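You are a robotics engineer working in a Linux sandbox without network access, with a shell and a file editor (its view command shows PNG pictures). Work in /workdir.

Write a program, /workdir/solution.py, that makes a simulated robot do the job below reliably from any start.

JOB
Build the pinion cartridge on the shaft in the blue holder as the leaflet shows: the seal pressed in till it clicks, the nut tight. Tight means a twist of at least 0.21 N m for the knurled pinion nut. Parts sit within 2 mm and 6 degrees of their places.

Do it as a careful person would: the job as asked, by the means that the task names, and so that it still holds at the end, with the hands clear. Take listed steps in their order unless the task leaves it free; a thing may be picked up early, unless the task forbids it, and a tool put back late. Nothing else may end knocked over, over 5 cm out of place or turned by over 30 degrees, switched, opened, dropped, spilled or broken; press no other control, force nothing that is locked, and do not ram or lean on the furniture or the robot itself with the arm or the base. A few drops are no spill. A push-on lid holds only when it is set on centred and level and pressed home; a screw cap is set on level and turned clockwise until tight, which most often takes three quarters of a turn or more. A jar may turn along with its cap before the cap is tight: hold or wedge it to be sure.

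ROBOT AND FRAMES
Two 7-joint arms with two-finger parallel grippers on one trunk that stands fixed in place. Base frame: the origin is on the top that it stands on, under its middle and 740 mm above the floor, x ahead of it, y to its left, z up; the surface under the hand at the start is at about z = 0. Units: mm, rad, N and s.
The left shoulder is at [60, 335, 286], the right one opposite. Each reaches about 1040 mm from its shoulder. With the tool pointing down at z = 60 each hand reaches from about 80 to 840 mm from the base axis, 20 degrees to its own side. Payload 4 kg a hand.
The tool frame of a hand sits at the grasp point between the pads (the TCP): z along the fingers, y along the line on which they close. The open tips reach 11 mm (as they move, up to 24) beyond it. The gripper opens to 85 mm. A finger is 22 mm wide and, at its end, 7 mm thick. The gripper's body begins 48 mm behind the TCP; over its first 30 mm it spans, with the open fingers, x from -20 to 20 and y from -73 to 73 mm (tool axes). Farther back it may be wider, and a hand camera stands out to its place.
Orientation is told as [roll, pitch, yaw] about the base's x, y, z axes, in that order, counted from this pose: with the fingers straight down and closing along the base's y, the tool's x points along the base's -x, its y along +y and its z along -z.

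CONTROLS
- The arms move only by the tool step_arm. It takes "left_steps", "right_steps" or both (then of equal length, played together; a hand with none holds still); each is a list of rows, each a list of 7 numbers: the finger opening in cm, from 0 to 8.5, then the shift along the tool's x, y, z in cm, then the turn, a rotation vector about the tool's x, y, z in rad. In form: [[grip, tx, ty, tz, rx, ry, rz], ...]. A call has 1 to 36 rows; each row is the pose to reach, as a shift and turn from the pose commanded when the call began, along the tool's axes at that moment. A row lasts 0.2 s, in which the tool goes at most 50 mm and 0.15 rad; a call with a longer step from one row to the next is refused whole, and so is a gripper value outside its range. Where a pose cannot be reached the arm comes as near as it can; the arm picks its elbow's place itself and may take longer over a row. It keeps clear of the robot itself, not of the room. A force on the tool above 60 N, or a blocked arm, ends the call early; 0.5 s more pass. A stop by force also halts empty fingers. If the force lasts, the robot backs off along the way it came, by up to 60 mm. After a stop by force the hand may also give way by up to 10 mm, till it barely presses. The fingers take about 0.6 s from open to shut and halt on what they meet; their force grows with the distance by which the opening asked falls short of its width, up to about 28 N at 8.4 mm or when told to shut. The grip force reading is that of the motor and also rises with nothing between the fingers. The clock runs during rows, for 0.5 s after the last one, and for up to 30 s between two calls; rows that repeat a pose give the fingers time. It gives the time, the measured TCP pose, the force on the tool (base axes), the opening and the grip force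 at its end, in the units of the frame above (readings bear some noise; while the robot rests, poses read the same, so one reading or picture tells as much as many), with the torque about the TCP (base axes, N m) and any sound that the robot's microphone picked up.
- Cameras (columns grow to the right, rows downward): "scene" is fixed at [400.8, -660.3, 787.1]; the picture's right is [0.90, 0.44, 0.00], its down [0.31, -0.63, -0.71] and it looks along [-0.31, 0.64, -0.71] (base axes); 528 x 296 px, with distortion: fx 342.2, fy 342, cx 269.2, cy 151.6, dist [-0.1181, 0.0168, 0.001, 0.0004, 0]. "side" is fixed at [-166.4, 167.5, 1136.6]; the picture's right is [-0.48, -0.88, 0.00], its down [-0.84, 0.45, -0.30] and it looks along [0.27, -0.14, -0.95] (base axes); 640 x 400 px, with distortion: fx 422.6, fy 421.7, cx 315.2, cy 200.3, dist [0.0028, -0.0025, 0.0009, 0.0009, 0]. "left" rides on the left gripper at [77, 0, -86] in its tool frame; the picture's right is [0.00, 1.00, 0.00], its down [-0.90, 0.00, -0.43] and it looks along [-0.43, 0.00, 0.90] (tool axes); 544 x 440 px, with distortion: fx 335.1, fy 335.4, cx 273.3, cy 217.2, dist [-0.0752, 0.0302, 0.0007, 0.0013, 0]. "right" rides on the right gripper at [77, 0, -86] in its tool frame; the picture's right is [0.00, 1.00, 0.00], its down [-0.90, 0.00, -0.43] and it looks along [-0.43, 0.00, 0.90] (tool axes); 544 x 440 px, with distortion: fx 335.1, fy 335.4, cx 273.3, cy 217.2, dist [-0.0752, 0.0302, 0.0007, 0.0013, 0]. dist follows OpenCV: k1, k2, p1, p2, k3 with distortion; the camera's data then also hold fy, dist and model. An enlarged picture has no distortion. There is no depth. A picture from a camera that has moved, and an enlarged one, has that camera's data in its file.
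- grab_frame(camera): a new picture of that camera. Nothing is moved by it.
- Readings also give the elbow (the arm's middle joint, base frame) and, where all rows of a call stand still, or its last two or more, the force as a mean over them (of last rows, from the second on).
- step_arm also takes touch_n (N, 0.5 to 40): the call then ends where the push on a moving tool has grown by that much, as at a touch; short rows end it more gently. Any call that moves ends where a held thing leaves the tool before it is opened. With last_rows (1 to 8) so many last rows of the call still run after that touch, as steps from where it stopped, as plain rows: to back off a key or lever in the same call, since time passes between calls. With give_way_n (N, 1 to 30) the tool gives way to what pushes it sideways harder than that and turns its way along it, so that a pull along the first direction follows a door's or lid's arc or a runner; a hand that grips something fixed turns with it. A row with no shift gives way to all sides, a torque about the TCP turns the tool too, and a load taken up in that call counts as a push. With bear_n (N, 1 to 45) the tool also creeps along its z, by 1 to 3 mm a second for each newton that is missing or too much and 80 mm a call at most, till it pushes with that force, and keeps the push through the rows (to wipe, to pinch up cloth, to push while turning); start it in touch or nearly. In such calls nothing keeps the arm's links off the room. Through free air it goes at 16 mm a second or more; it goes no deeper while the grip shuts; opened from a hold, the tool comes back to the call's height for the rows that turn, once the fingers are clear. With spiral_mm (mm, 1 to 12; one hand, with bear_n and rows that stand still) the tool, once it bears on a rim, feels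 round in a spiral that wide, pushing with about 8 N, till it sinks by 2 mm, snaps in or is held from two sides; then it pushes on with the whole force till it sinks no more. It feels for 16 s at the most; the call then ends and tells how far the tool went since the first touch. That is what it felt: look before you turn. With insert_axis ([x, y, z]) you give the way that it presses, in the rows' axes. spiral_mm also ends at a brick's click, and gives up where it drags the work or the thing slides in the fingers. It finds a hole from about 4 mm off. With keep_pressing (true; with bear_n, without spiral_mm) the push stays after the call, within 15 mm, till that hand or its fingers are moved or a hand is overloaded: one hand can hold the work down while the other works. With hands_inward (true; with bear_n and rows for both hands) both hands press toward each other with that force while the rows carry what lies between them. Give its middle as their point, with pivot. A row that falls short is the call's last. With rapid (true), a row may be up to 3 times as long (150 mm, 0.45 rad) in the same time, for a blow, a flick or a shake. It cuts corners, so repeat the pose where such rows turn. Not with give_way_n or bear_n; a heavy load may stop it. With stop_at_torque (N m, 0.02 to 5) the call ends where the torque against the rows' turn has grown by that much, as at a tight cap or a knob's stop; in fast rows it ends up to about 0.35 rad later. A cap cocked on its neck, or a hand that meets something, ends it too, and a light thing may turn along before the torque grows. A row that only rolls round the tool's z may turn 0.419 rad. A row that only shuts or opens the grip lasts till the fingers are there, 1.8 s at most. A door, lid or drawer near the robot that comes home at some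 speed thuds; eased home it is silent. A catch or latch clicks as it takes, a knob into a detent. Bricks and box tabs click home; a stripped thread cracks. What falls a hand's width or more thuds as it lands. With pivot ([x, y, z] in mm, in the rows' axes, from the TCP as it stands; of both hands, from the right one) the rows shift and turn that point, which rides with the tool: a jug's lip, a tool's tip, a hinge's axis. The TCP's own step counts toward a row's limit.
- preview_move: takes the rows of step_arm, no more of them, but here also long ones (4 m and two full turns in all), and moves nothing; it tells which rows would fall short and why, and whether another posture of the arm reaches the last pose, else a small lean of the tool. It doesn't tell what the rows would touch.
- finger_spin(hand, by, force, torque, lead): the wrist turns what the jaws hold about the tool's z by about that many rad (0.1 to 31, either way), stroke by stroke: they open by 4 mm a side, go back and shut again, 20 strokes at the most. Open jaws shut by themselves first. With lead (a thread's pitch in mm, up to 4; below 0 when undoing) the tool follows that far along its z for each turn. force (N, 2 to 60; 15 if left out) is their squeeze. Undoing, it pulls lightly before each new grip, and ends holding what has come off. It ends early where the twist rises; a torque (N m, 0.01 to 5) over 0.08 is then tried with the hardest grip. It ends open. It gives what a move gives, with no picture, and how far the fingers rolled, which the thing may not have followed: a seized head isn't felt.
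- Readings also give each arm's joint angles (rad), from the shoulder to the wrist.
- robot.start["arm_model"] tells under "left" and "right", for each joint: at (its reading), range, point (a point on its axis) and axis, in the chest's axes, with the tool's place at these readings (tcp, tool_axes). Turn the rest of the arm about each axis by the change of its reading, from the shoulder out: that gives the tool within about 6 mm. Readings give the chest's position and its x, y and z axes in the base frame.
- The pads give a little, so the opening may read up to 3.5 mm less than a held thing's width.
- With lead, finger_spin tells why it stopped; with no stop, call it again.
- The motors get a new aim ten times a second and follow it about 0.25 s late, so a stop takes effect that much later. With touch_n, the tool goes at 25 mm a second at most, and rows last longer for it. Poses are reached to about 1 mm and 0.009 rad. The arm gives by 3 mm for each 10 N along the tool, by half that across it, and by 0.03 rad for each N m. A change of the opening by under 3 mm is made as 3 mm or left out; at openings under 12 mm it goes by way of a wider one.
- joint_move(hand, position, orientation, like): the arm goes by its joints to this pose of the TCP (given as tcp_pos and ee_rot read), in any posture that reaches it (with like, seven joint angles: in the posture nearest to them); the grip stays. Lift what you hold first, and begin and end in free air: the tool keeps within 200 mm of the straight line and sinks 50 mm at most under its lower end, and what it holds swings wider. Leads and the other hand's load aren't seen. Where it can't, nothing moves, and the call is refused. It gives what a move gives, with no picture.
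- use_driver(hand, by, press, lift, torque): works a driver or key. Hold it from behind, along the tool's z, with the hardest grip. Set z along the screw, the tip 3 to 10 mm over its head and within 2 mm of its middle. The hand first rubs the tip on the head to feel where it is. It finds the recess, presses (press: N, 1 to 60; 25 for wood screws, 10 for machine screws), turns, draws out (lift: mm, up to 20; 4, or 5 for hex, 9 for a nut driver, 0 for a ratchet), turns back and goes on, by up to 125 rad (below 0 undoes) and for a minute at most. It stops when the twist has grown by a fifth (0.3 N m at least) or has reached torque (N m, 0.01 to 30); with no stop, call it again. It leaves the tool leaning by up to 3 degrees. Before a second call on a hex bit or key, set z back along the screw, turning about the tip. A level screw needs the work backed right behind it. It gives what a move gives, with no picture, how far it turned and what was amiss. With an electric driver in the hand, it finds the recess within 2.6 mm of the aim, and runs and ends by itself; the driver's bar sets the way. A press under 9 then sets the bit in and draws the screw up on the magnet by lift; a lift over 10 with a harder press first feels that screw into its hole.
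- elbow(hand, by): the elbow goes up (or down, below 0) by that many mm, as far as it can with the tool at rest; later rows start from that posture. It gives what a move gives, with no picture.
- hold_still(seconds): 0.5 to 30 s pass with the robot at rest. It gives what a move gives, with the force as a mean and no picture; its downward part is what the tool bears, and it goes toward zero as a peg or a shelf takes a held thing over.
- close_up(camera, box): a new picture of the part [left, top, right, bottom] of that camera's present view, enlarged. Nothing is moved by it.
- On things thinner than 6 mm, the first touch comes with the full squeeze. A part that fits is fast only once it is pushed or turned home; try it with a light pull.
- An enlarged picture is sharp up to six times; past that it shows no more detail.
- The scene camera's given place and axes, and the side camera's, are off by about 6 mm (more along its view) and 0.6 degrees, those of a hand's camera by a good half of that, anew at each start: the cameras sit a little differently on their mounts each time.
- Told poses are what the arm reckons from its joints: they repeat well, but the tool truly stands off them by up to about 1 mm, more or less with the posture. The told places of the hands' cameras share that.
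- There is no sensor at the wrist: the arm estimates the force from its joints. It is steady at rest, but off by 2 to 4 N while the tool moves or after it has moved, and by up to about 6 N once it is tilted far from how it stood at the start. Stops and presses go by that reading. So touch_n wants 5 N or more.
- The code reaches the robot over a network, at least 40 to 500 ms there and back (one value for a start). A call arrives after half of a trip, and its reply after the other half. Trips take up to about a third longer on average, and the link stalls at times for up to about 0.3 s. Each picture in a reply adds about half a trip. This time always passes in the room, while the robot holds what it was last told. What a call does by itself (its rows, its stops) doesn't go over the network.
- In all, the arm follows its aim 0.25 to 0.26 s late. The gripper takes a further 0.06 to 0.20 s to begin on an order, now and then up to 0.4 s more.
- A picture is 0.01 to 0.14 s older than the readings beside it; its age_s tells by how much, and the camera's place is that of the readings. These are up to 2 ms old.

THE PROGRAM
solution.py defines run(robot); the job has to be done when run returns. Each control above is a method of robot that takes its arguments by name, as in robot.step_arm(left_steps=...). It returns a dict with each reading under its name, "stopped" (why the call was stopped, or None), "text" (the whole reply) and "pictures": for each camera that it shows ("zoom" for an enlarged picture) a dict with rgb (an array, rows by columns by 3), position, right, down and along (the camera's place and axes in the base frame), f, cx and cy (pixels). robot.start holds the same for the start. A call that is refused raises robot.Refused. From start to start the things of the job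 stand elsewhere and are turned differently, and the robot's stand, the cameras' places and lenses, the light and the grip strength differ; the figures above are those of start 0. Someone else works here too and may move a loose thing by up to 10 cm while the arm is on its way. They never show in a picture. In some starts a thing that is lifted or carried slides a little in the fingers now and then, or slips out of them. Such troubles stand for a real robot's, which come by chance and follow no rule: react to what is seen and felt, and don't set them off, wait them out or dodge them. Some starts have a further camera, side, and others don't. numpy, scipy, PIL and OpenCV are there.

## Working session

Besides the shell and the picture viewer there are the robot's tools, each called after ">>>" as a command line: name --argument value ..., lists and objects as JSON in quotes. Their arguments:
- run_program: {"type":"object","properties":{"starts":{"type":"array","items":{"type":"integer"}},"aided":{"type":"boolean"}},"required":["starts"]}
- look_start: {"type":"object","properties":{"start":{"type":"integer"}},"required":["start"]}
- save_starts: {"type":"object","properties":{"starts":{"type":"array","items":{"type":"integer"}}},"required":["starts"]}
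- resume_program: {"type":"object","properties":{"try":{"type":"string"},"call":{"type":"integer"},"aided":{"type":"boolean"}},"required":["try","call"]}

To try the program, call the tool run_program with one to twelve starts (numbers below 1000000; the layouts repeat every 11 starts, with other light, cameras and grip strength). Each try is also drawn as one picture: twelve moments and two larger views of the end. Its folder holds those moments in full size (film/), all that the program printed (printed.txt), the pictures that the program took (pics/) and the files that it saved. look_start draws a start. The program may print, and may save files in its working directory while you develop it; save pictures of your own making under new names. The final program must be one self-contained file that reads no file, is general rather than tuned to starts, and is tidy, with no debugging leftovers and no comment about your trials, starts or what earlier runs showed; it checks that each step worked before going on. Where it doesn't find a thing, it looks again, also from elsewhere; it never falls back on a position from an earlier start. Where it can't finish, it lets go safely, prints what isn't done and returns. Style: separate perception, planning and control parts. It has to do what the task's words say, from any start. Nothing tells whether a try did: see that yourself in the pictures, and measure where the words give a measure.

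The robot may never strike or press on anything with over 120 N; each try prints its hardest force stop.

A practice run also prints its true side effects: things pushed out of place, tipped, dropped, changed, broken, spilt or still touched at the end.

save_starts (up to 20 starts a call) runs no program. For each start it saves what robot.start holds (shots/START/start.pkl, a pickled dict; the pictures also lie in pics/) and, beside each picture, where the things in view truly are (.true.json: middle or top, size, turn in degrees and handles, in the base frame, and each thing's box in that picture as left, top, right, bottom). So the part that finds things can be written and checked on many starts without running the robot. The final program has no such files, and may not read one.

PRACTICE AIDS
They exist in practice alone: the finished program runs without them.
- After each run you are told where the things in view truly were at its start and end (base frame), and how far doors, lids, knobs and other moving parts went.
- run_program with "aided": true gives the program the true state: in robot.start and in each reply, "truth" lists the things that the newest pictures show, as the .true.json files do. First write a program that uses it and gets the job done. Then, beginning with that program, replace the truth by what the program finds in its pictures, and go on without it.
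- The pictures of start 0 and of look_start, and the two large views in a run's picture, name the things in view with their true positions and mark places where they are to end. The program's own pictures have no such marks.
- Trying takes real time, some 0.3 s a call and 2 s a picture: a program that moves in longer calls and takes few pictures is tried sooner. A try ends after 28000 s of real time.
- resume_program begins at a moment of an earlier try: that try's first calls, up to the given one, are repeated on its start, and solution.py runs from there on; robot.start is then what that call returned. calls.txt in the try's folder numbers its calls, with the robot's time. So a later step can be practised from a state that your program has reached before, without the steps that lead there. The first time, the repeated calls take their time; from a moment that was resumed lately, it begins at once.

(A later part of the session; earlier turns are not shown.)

```bash
cd /workdir && cat src/kin.py src/vision.py | grep -v '# dbg$'
```

```text
import numpy as np
from scipy.spatial.transform import Rotation
HANDS = ('left', 'right')
UP = np.array([0., 0., 1.])
TOOL_DOWN = np.diag([-1., 1., -1.])
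CAMERA_PLACE = np.array([77., 0., -86.])
CAMERA_PITCH = np.radians(25.5)
PAD_HALF_WIDTH = 11.0


def rot(vector):
    return Rotation.from_rotvec(vector).as_matrix()


def rotvec(matrix):
    return Rotation.from_matrix(matrix).as_rotvec()


def from_rpy(angles):
    return Rotation.from_euler('xyz', angles).as_matrix() @ TOOL_DOWN


def to_rpy(axes):
    return Rotation.from_matrix(axes @ TOOL_DOWN.T).as_euler('xyz')


def wrap(angle, period=2 * np.pi):
    return (angle + period / 2) % period - period / 2


def unit(vector):
    return vector / np.linalg.norm(vector, axis=-1, keepdims=True)


def tip_reach(opening):
    """How far the finger tips stand out beyond the TCP at this opening."""
    return np.interp(opening, [20, 30, 40, 50, 60, 70, 85], [24.1, 23.6, 22.5, 21.0, 19.0, 16.2, 11.0])


class Kinematics:
    """One arm as a product of turns about its joint axes; all methods take batches."""

    def __init__(self, model, chest):
        turn, shift = np.eye(3), np.array(chest, float)
        points, axes = [], []
        for axis, point, reading in zip(model['axis'], model['point'], model['at']):
            axis, point = unit(np.array(axis)), np.array(point)
            points.append(turn @ point + shift)
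            axes.append(turn @ axis)
            back = rot(-reading * axis)
            shift, turn = shift + turn @ (point - back @ point), turn @ back
        self.points, self.axes = np.array(points), np.array(axes)
        self.tcp = turn @ model['tcp'] + shift
        self.tool = Rotation.from_matrix(turn @ np.array(model['tool_axes']).T).as_matrix()
        self.low, self.high = np.array(model['range']).T
        self.signs = np.sign(self.axes.sum(1))
        self.cross = np.array([np.cross(np.eye(3), axis) for axis in self.axes])
        self.shoulder = np.append(self.points[0, :2], self.points[1, 2])
        self.upper, self.fore = np.diff(self.points[1::2, 2])
        self.hand = self.tcp[2] - self.points[5, 2]

    def forward(self, q):
        """Joint places (n, 7, 3), joint axes (n, 7, 3), TCP (n, 3) and tool axes (n, 3, 3)."""
        q = np.atleast_2d(q)
        turn, shift = np.tile(np.eye(3), (len(q), 1, 1)), np.zeros((len(q), 3))
        places, axes = np.empty((2, len(q), 7, 3))
        for j, (point, cross) in enumerate(zip(self.points, self.cross)):
            places[:, j], axes[:, j] = turn @ point + shift, turn @ self.axes[j]
            angle = q[:, j, None, None]
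            turn = turn @ (np.eye(3) + np.sin(angle) * cross + (1 - np.cos(angle)) * (cross @ cross))
            shift = places[:, j] - turn @ point
        return places, axes, turn @ self.tcp + shift, turn @ self.tool

    def solve(self, q, tcp, axes, rounds=4):
        """Postures near q for the poses given, and how many mm each one misses by."""
        q = np.array(np.atleast_2d(q))
        for done in range(rounds + 1):
            places, joint_axes, at, turned = self.forward(q)
            twist = np.cross(turned, axes + 0 * turned, axis=1).sum(2) / 2
            error = np.concatenate([tcp - at, 300 * twist], 1)
            if done == rounds:
                return q, np.linalg.norm(error, axis=1)
            jac = np.concatenate([np.cross(joint_axes, at[:, None] - places), 300 * joint_axes], 2)
            gram = jac.transpose(0, 2, 1) @ jac + 25 * np.eye(6)
            q += np.clip((jac @ np.linalg.solve(gram, error[..., None]))[..., 0], -0.4, 0.4)

    def seeds(self, tcp, axes, swivel, flip_wrist):
        """Closed-form postures that leave out the small sideways offsets of the links."""
        reach = tcp - self.hand * axes[:, :, 2] - self.shoulder
        length = np.clip(np.linalg.norm(reach, axis=1), 150, self.upper + self.fore - 0.5)
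        along = unit(reach)
        side = unit(np.cross(UP, along))
        out = np.cos(swivel)[:, None] * np.cross(along, side) + np.sin(swivel)[:, None] * side
        lift = np.arccos((self.upper ** 2 + length ** 2 - self.fore ** 2) / (2 * self.upper * length))
        bend = np.arccos((length ** 2 - self.upper ** 2 - self.fore ** 2) / (2 * self.upper * self.fore))
        z = np.cos(lift)[:, None] * along + np.sin(lift)[:, None] * out
        y = np.cross(out, along)
        upper = np.stack([np.cross(y, z), y, z], 2)
        wrist = (upper @ rot(bend[:, None] * [0, 1, 0])).transpose(0, 2, 1) @ axes @ self.tool.T

        def zyz(m, flip):
            sign = 1 - 2 * flip
            return [np.arctan2(sign * m[:, 1, 2], sign * m[:, 0, 2]), sign * np.arccos(np.clip(m[:, 2, 2], -1, 1)),
                    np.arctan2(sign * m[:, 2, 1], -sign * m[:, 2, 0])]
        return np.stack(zyz(upper, 0) + [bend] + zyz(wrist, flip_wrist), 1) * self.signs

    def slack(self, q):
        """Angle left to the nearest joint limit."""
        return np.minimum(q - self.low, self.high - q).min(-1)
import cv2
from copy import copy
from scipy.optimize import least_squares
from scipy.ndimage import gaussian_filter1d
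from parts import *
from kin import *

CAMERA_AXES = rot([0, -CAMERA_PITCH, 0]) @ np.array([[0., -1., 0.], [1., 0., 0.], [0., 0., 1.]])


def camera_pose(tcp, axes, mount):
    """Place and axes (right, down, along) of a hand's camera; mount holds its small shift and turn in the tool."""
    return tcp + axes @ (CAMERA_PLACE + mount[:3]), axes @ rot(mount[3:]) @ CAMERA_AXES


def fit_mount(shots):
    """The camera's mount, the shaft's tip and how many shots agree, from (tcp, axes, seen) shots of the tip."""
    def misses(x):
        rows = []
        for tcp, axes, seen in shots:
            eye, camera = camera_pose(tcp, axes, x[:6])
            rows.append(((x[6:] - eye) @ camera - seen) / [0.2, 0.2, 0.5])
        return np.concatenate(rows + [x[:3] / 4, x[3:6] / 0.006, [(x[8] - SHAFT_TOP) / 0.2]])
    eye, camera = camera_pose(*shots[0][:2], np.zeros(6))
    found = least_squares(misses, [0] * 6 + list(eye + camera @ shots[0][2]), x_scale='jac')
    worst = np.abs(found.fun[:-7]).reshape(-1, 3).max(1)
    if worst.max() > 2.5 and len(shots) > 3:
        return fit_mount([shot for shot, miss in zip(shots, worst) if miss < worst.max()])
    return found.x[:6], found.x[6:], len(shots)


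def circle(count):
    angles = (np.arange(count) + 0.5) * 2 * np.pi / count
    return np.stack([np.cos(angles), np.sin(angles), np.zeros(count)], 1)


def tilted(tilt):
    return rot([tilt[0], tilt[1], 0])


@dataclass
class Sighting:
    """A turned part as fitted to a picture: the middle of its foot, its tilt and how well its edges match."""
    foot: np.ndarray
    tilt: np.ndarray
    match: float
    ring_match: np.ndarray

    @property
    def score(self):
        """Like match, but low as soon as one of the edges is missing."""
        return (self.match + self.ring_match.min()) / 2


class View:
    """A picture together with the pose of its camera in the base frame."""

    def __init__(self, picture, pose=None):
        self.lens = {key: picture.get(key) for key in ('f', 'fy', 'cx', 'cy', 'dist')}
        self.eye, self.axes = pose or (np.array(picture['position'], float),
                                       np.column_stack([picture[key] for key in ('right', 'down', 'along')]))
        self.rgb = np.asarray(picture['rgb'], np.float32)
        # The square root evens out the contrast of dark and bright parts.
        self.tone = np.sqrt((self.rgb + 6) / (np.percentile(self.rgb, 75) + 6)).astype(np.float32)
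        self.windows = [(0, np.inf)]

    def unsquashed(self, middle, squash):
        """The view in which a thing squashed about its middle has its own shape again."""
        view = copy(self)
        view.eye, view.axes = middle + np.linalg.solve(squash, self.eye - middle), squash.T @ self.axes
        return view

    def through(self, part, foot):
        """The view of only what shows through both ends of the bore of a part with its foot at this point."""
        view, bore = copy(self), part.rings[0][0] - 0.3
        view.windows = [(self.project(end), bore * self.scale(end)) for end in (foot, foot + part.height * UP)]
        return view

    def project(self, points):
        x, y, z = np.moveaxis((points - self.eye) @ self.axes, -1, 0)
        z = np.maximum(z, 0.4 * np.hypot(x, y) + 1e-6)
        x, y, lens = x / z, y / z, self.lens
        if lens['dist'] is not None:
            k1, k2, p1, p2, k3 = lens['dist']
            rr = x * x + y * y
            radial = 1 + rr * (k1 + rr * (k2 + rr * k3))
            x, y = (x * radial + 2 * p1 * x * y + p2 * (rr + 2 * x * x),
                    y * radial + p1 * (rr + 2 * y * y) + 2 * p2 * x * y)
        return np.stack([lens['f'] * x + lens['cx'], (lens['fy'] or lens['f']) * y + lens['cy']], -1)

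    def level(self, point, height):
        """Where the line of sight through a point has this height; a thing's direction is surer than its distance."""
        return self.eye + (point - self.eye) * (self.eye[2] - height) / (self.eye[2] - point[..., 2:])

    def uncovered(self, pixels):
        return np.all([np.linalg.norm(pixels - middle, axis=-1) < size for middle, size in self.windows], 0)

    def inside(self, pixels, border=2):
        framed = (pixels >= border) & (pixels < np.array(self.rgb.shape[1::-1]) - 1 - border)
        return framed.all(-1) & self.uncovered(pixels)

    def scale(self, point):
        """Pixels to the mm at this point."""
        return self.lens['f'] / max((point - self.eye) @ self.axes[:, 2], 1.0)

    @staticmethod
    def sample(image, pixels):
        pixels = pixels.astype(np.float32)
        flat = pixels.reshape(-1, pixels.shape[-2], 2)
        values = cv2.remap(image, flat, None, cv2.INTER_LINEAR, borderMode=cv2.BORDER_REPLICATE)
        return values.reshape(pixels.shape[:-1] + image.shape[2:])

    def plan(self, middle, half, pitch, image):
        """The picture laid onto a level square about middle; rows run along y, columns along x."""
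        steps = np.arange(-round(half / pitch), round(half / pitch) + 1) * pitch
        pixels = self.project(middle + np.stack([*np.meshgrid(steps, steps), np.zeros((len(steps),) * 2)], -1))
        blur = 0.45 * max(self.scale(middle) * pitch, 1.2)
        return self.sample(cv2.GaussianBlur(image, (0, 0), blur), pixels), self.inside(pixels), steps


class RingSearch:
    """Scores every place on a level square by how well a part's circular edges fit the picture there."""

    def __init__(self, view, middle, half, pitch, faint=0.02):
        self.view, self.middle, self.pitch, self.cache = view, middle, pitch, {}
        plan, seen, self.steps = view.plan(middle, half, pitch, view.tone)
        gx, gy = (cv2.Sobel(plan, cv2.CV_32F, dx, 1 - dx) / 8 for dx in (1, 0))
        xx, yy, xy = (gx * gx).mean(2), (gy * gy).mean(2), (gx * gy).mean(2)
        weight = cv2.erode(seen.astype(np.float32), None) / (xx + yy + faint ** 2)
        self.fields = (xx - yy) * weight, 2 * xy * weight

    def ring(self, radius):
        key = round(radius / self.pitch, 1)
        if key not in self.cache:
            y, x = np.mgrid[(slice(-int(key) - 2, int(key) + 3),) * 2]
            band = np.maximum(1 - np.abs(np.hypot(x, y) - key), 0)
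            angle = 2 * np.arctan2(y, x)
            self.cache[key] = sum(
                cv2.filter2D(field, -1, (wave * band / band.sum()).astype(np.float32), borderType=cv2.BORDER_CONSTANT)
                for field, wave in zip(self.fields, (np.cos(angle), np.sin(angle))))
        return self.cache[key]

    def score(self, rings, height):
        """The score map for a part whose foot stands at this height."""
        eye, total = self.view.eye, 0
        nadir = (eye[:2] - self.middle[:2] - self.steps[0]) / self.pitch
        for radius, z in rings:
            grow = (eye[2] - self.middle[2]) / max(eye[2] - height - z, 20)
            warp = np.column_stack([grow * np.eye(2), nadir * (1 - grow)])
            total = total + cv2.warpAffine(self.ring(radius * grow), warp, self.fields[0].shape,
                                           flags=cv2.INTER_LINEAR | cv2.WARP_INVERSE_MAP)
        return total / len(rings)

    def peaks(self, rings, height, count=1, within=np.inf):
        """The best places for the part's foot, each with its score."""
        score = self.score(rings, height)
        near = np.hypot(*np.meshgrid(self.steps, self.steps)) <= within
        rows, columns = np.nonzero((score >= cv2.dilate(score * near, np.ones((7, 7)))) & near)
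        return [(score[rows[i], columns[i]], np.array([self.middle[0] + self.steps[columns[i]],
                                                       self.middle[1] + self.steps[rows[i]], height]))
                for i in np.argsort(-score[rows, columns])[:count]]


def lying_edges(search, part, heading):
    """The edges that show of a part on its side in the middle of the search, as kernels for the search's fields."""
    view, (radii, along, heights) = search.view, part.side_view.T
    axes = rot(heading * UP) @ rot([0, np.radians(part.slant), 0])
    middles = search.middle * [1, 1, 0] + np.outer(along, rot(heading * UP)[:, 0]) + np.outer(heights, UP)
    spokes = circle(160) @ axes.T
    rims = middles[:, None] + radii[:, None, None] * spokes
    shows = ((view.eye - rims) * spokes).sum(-1) > 0
    grazing = np.roll(shows, 1, 1)[0] != shows[0]
    flanks = np.linspace(rims[:-1, grazing], rims[1:, grazing], 40)[:, np.diff(along) > 1]
    shows[[0, -1]] |= ((view.eye - middles[[0, -1]]) @ axes[:, 2] * [-1, 1] > 0)[:, None]
    ends = [np.vstack([np.roll(rims, k, 1)[shows], flanks[k:39 + k].reshape(-1, 3)]) for k in (0, 1)]
    a, b = ((view.level(points, search.middle[2]) - search.middle)[:, :2] @ [1, 1j] / search.pitch for points in ends)
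    weights = np.abs(b - a) * np.where(np.arange(len(a)) < shows.sum(), 1, 3)
    half = int(np.abs(a).max()) + 2
    across, down = (np.maximum(1 - np.abs(v[:, None] - np.arange(-half, half + 1)), 0) for v in (a.real, a.imag))
    kernel = -(down.T * weights * np.exp(2j * np.angle(b - a))) @ across / weights.sum()
    return kernel.real.astype(np.float32), kernel.imag.astype(np.float32)


def locate_lying(view, part, near, within, fineness):
    """The best fit of a part on its side about near, to so many steps in its radius: score, foot and heading."""
    middle = np.append(near[:2], part.height / 2)
    search, fits = RingSearch(view, middle, within + 1.4 * part.radius, part.radius / fineness, 0.27 / fineness), []
    inside = np.abs(np.meshgrid(search.steps, search.steps)).max(0) <= within
    for heading in np.linspace(0, 2 * np.pi, 2 * fineness, endpoint=False):
        score = inside * sum(map(cv2.filter2D, search.fields, (-1, -1), lying_edges(search, part, heading)))
        row, column = np.unravel_index(score.argmax(), score.shape)
        fits.append((score.max(), np.array([near[0] + search.steps[column], near[1] + search.steps[row], 0]), heading))
    return max(fits, key=lambda fit: fit[0])


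def fit_rings(view, rings, foot, tilt=(0, 0), rise=2.0, sway=0.001):
    """Refine a part's pose on its circular edges; rise (mm) and sway (rad) are the doubts about height and tilt."""
    rings = np.asarray(rings, float)
    shape = rings[:, :1, None] * circle(72) + rings[:, 1:, None] * UP
    pivot = rings[:, 1].mean() * UP
    scale = view.scale(foot + pivot)
    image = cv2.GaussianBlur(view.tone, (0, 0), 0.7 if scale < 3 else 1.0)
    first = np.array([*(foot + tilted(tilt) @ pivot), *tilt], float)
    state, prior = first.copy(), np.diag(1 / np.array([50, 50, rise, sway, sway]) ** 2)
    snug = max(0.2 * scale, 0.6)

    def pixels_at(s):
        return view.project((shape - pivot) @ tilted(s[3:]).T + s[:3])
    for window in snug * np.array([3.5, 2.5, 2, 1.5, 1.2, 1.2]):
        pixels = pixels_at(state)
        along = unit(np.roll(pixels, -1, 1) - np.roll(pixels, 1, 1) + 1e-9)
        normal = along[..., ::-1] * [1, -1]
        offsets = np.arange(-np.ceil(4 * window) - 2, np.ceil(4 * window) + 3) / 2
        lines = pixels[..., None, :] + offsets[:, None] * normal[..., None, :]
        sides = [view.sample(image, lines + side * along[..., None, :]) for side in (-1, 0, 1)]
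        profile = sum(sides) / 3
        across = np.sqrt(((profile[..., 2:, :] - profile[..., :-2, :]) ** 2).mean(-1))
        skew = np.sqrt(((sides[2] - sides[0])[..., 1:-1, :] ** 2).mean(-1)) / 2
        before, here, after = across[..., :-2], across[..., 1:-1], across[..., 2:]
        crest = (here >= before) & (here > after) & (skew[..., 1:-1] < 0.5 * here)
        shift = offsets[2:-2] + 0.25 * (before - after) / np.minimum(before - 2 * here + after, -1e-9)
        merit = crest * here ** 2 / (here ** 2 + 0.012 ** 2) * view.inside(pixels)[..., None]
        best = (merit * np.sqrt(here) / (1 + (shift / window) ** 4)).argmax(-1)[..., None]
        miss, merit = (np.take_along_axis(a, best, -1)[..., 0] for a in (shift, merit))
        miss = np.where(merit > 0, miss, 0)
        steps = np.diag([0.1, 0.1, 0.1, 0.002, 0.002])
        jac = np.stack([((pixels_at(state + s) - pixels) * normal).sum(-1).ravel() / s.sum() for s in steps], 1)
        weight = (merit / (1 + (miss / window) ** 2) ** 2).ravel() / (3 * snug ** 2)
        pull = jac.T @ (weight * miss.ravel()) + prior @ (first - state)
        state += np.linalg.solve(jac.T * weight @ jac + prior, pull)
    match = (merit * (np.abs(miss) < 1.5 * snug)).mean(1) / np.maximum(view.uncovered(pixels).mean(1), 0.6)
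    return Sighting(state[:3] - tilted(state[3:]) @ pivot, state[3:], match.mean(), match)


def locate(view, rings, near, within, heights=(0,), tilts=((0, 0),), **doubt):
    """The best fit of a part whose foot is within this distance of near, at one of these heights above it."""
    rings = np.asarray(rings, float)
    middle = near + rings[:, 1].max() * UP
    pitch = max(1 / view.scale(middle), 0.35, within / 150)
    search = RingSearch(view, middle, within + 1.2 * rings[:, 0].max() + 0.5 * np.ptp(rings[:, 1]) + 3, pitch)
    peaks = [peak for height in heights for peak in search.peaks(rings, near[2] + height, 2, within + np.ptp(heights))]
    peaks.sort(key=lambda peak: -peak[0])
    pivot = rings[:, 1].mean() * UP
    fits = [fit_rings(view, rings, foot + pivot - tilted(tilt) @ pivot, tilt, **doubt)
            for _, foot in peaks[:3] for tilt in tilts]
    return max(fits, key=lambda fit: fit.match, default=Sighting(near, np.zeros(2), 0.0, np.zeros(len(rings))))


def sixfold_peak(score):
    """The angle, within a sixth of a turn, at which a score taken round a circle peaks, and its mean there."""
    folded = score.reshape(6, -1).mean(0)
    return (folded.argmax() + 0.5) * 2 * np.pi / len(score), folded.max()


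def spline_phase(view, tip):
    """Where the shaft's splines point, from the bright ridges of their lead-ins."""
    radius, height = SPLINE_RIDGE
    points = np.append(tip[:2], height) + (radius + np.array([-0.5, 0, 0.5]))[:, None, None] * circle(720)
    tone = gaussian_filter1d(view.sample(view.tone, view.project(points)).mean((0, 2)), 2, mode='wrap')
    ridge = np.maximum(tone - np.maximum(np.roll(tone, 11), np.roll(tone, -11)), 0)
    return sixfold_peak(gaussian_filter1d(ridge / (ridge + 0.15), 3, mode='wrap'))


def hole_phase(view, part, sighting):
    """Where a part's bolt holes lie, from those of their outlines that its body does not hide."""
    radius, height, size = part.holes
    turn, image = tilted(sighting.tilt), cv2.GaussianBlur(view.tone, (0, 0), 1.0)
    middles, top = radius * circle(720)[:, None] + height * UP, sighting.foot + part.height * UP
    inner, outer = ((middles + r * circle(24)) @ turn.T + sighting.foot for r in (size - 0.35, size + 0.35))
    hidden = (height < part.height) & (np.linalg.norm(view.level(outer, top[2]) - top, axis=-1) < part.width / 2 + 1)
    step = ~hidden * ((view.sample(image, view.project(outer)) - view.sample(image, view.project(inner))) ** 2).mean(-1)
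    return sixfold_peak((step / (step + 0.05 ** 2)).mean(1))


def shares(rgb):
    return np.moveaxis(rgb / (rgb.mean(-1, keepdims=True) + 12), -1, 0)


def tint_of(rgb):
    red, green, blue = shares(rgb)
    glare = np.interp(rgb.mean(-1), [150, 220], [0, 0.14])
    return np.select([green - np.maximum(red, blue) > 0.14, np.minimum(red, green) - blue > 0.3 - glare,
                      red - green > 0.27], ['green', 'brass', 'red'], 'grey')


def has_tints(view, part, sighting):
    """Whether the part's colours show where they should."""
    turn = tilted(sighting.tilt)
    return all((tint_of(view.sample(view.rgb, view.project((radius * circle(36) + z * UP) @ turn.T + sighting.foot)))
                == tint).mean() > 0.35 for radius, z, tint in part.tints)


def lies_on(view, part, seat):
    """Whether the part shows level and centred with its foot at this point."""
    fit = locate(view, part.rings, seat, 1.5, rise=2.5, sway=0.01)
    off = fit.foot - seat
    return (fit.score - 0.06 * max(off[2] - 1, 0) > part.likeness and np.hypot(*off[:2]) < 2.2 and abs(off[2]) < 3.4
            and has_tints(view, part, fit))


def find_holder(view):
    """The middle and the turn of the blue square plate, if all of it shows."""
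    plan, seen, steps = view.plan(view.eye * [1, 1, 0] + 8 * UP, 500, 1.5, view.rgb)
    white = np.percentile(view.rgb, 80, axis=(0, 1))     # the bench top shows the picture's colour cast
    red, green, blue = shares(plan * white.mean() / white)
    plate = ((blue - red > 0.4) & (blue - green > 0.27) & seen).astype(np.uint8)
    plate = cv2.morphologyEx(cv2.morphologyEx(plate, cv2.MORPH_OPEN, np.ones((3, 3))), cv2.MORPH_CLOSE, np.ones((5, 5)))
    for outline in cv2.findContours(plate, cv2.RETR_EXTERNAL, cv2.CHAIN_APPROX_NONE)[0]:
        middle, sides, angle = cv2.minAreaRect(outline)
        filled = cv2.contourArea(cv2.convexHull(outline)) / (np.prod(sides) + 1)
        if np.abs(1.5 * np.array(sides) - HOLDER_SIDE).max() < 11 and filled > 0.8:
            return view.eye[:2] + steps[0] + 1.5 * np.array(middle), np.radians(angle)
    return None


def candidates(view, parts):
    """Places in a wide picture where one of these parts may lie, the likeliest first."""
    ahead = view.eye - view.axes[:, 2] * (view.eye[2] - 12) / view.axes[2, 2]
    search, peaks = RingSearch(view, ahead, 0.9 * view.eye[2], 1.0), []
    tiles = np.mgrid[-300:301:100, -300:301:100, 0:1].reshape(3, -1).T + ahead
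    for part in parts:
        if part.heading is None:
            peaks += search.peaks(part.rings, part.shelf, 3)
        else:
            fits = [locate_lying(view, part, tile, 51, 16)[:2] for tile in tiles[view.inside(view.project(tiles), -20)]]
            peaks += sorted(fits, key=lambda fit: -fit[0])[:10]
    return [foot for score, foot in sorted(peaks, key=lambda peak: -peak[0]) if score > 0.42]


def locate_askew(view, part, near, within):
    """The best fit of a part that is propped up on one side."""
    return locate(view, part.rings, np.append(near[:2], 6), within, tilts=0.28 * circle(6)[:, :2], rise=6, sway=0.15)


def recognise(view, near, parts):
    """Which of these parts most likely lies about here in an enlarged picture, where its foot is, and how surely."""
    guesses = []
    for part in parts:
        if part.heading is not None:
            match, foot, heading = locate_lying(view, part, near, 14, 30)
            part, fit = replace(part, heading=heading), Sighting(foot, np.zeros(2), match, np.array([match]))
            score = match - 0.04
        else:
            fit = (locate_askew(view, part, near, 12) if part.askew else
                   locate(view, part.rings, np.append(near[:2], part.shelf), 12, list({0.0, -part.shelf}), rise=6))
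            # An underside may show the edges of the top as well as its own, and so wins a tie.
            score = fit.match + 0.08 * bool(part.turn) - 0.3 * (fit.ring_match.min() < 0.3)
            score -= part.askew * (0.08 if np.linalg.norm(fit.tilt) > 0.1 else 0.4)
        score -= 0.008 * abs(fit.foot[2] - part.shelf) + 0.3 * (not has_tints(view, part, fit))
        guesses.append((part, fit.foot, score))
    return max(guesses, key=lambda guess: guess[2])
```

```bash
cd /workdir && python3 build.py && cp solution.py old/solution_068.py && rm -rf old/src_068 && cp -r src old/src_068 && md5sum solution.py && grep -nE "dbg|pickle|open\(|truth|log\(" solution.py
```

```text
77e1c8673a8495ed89ede331414054b8  solution.py
```

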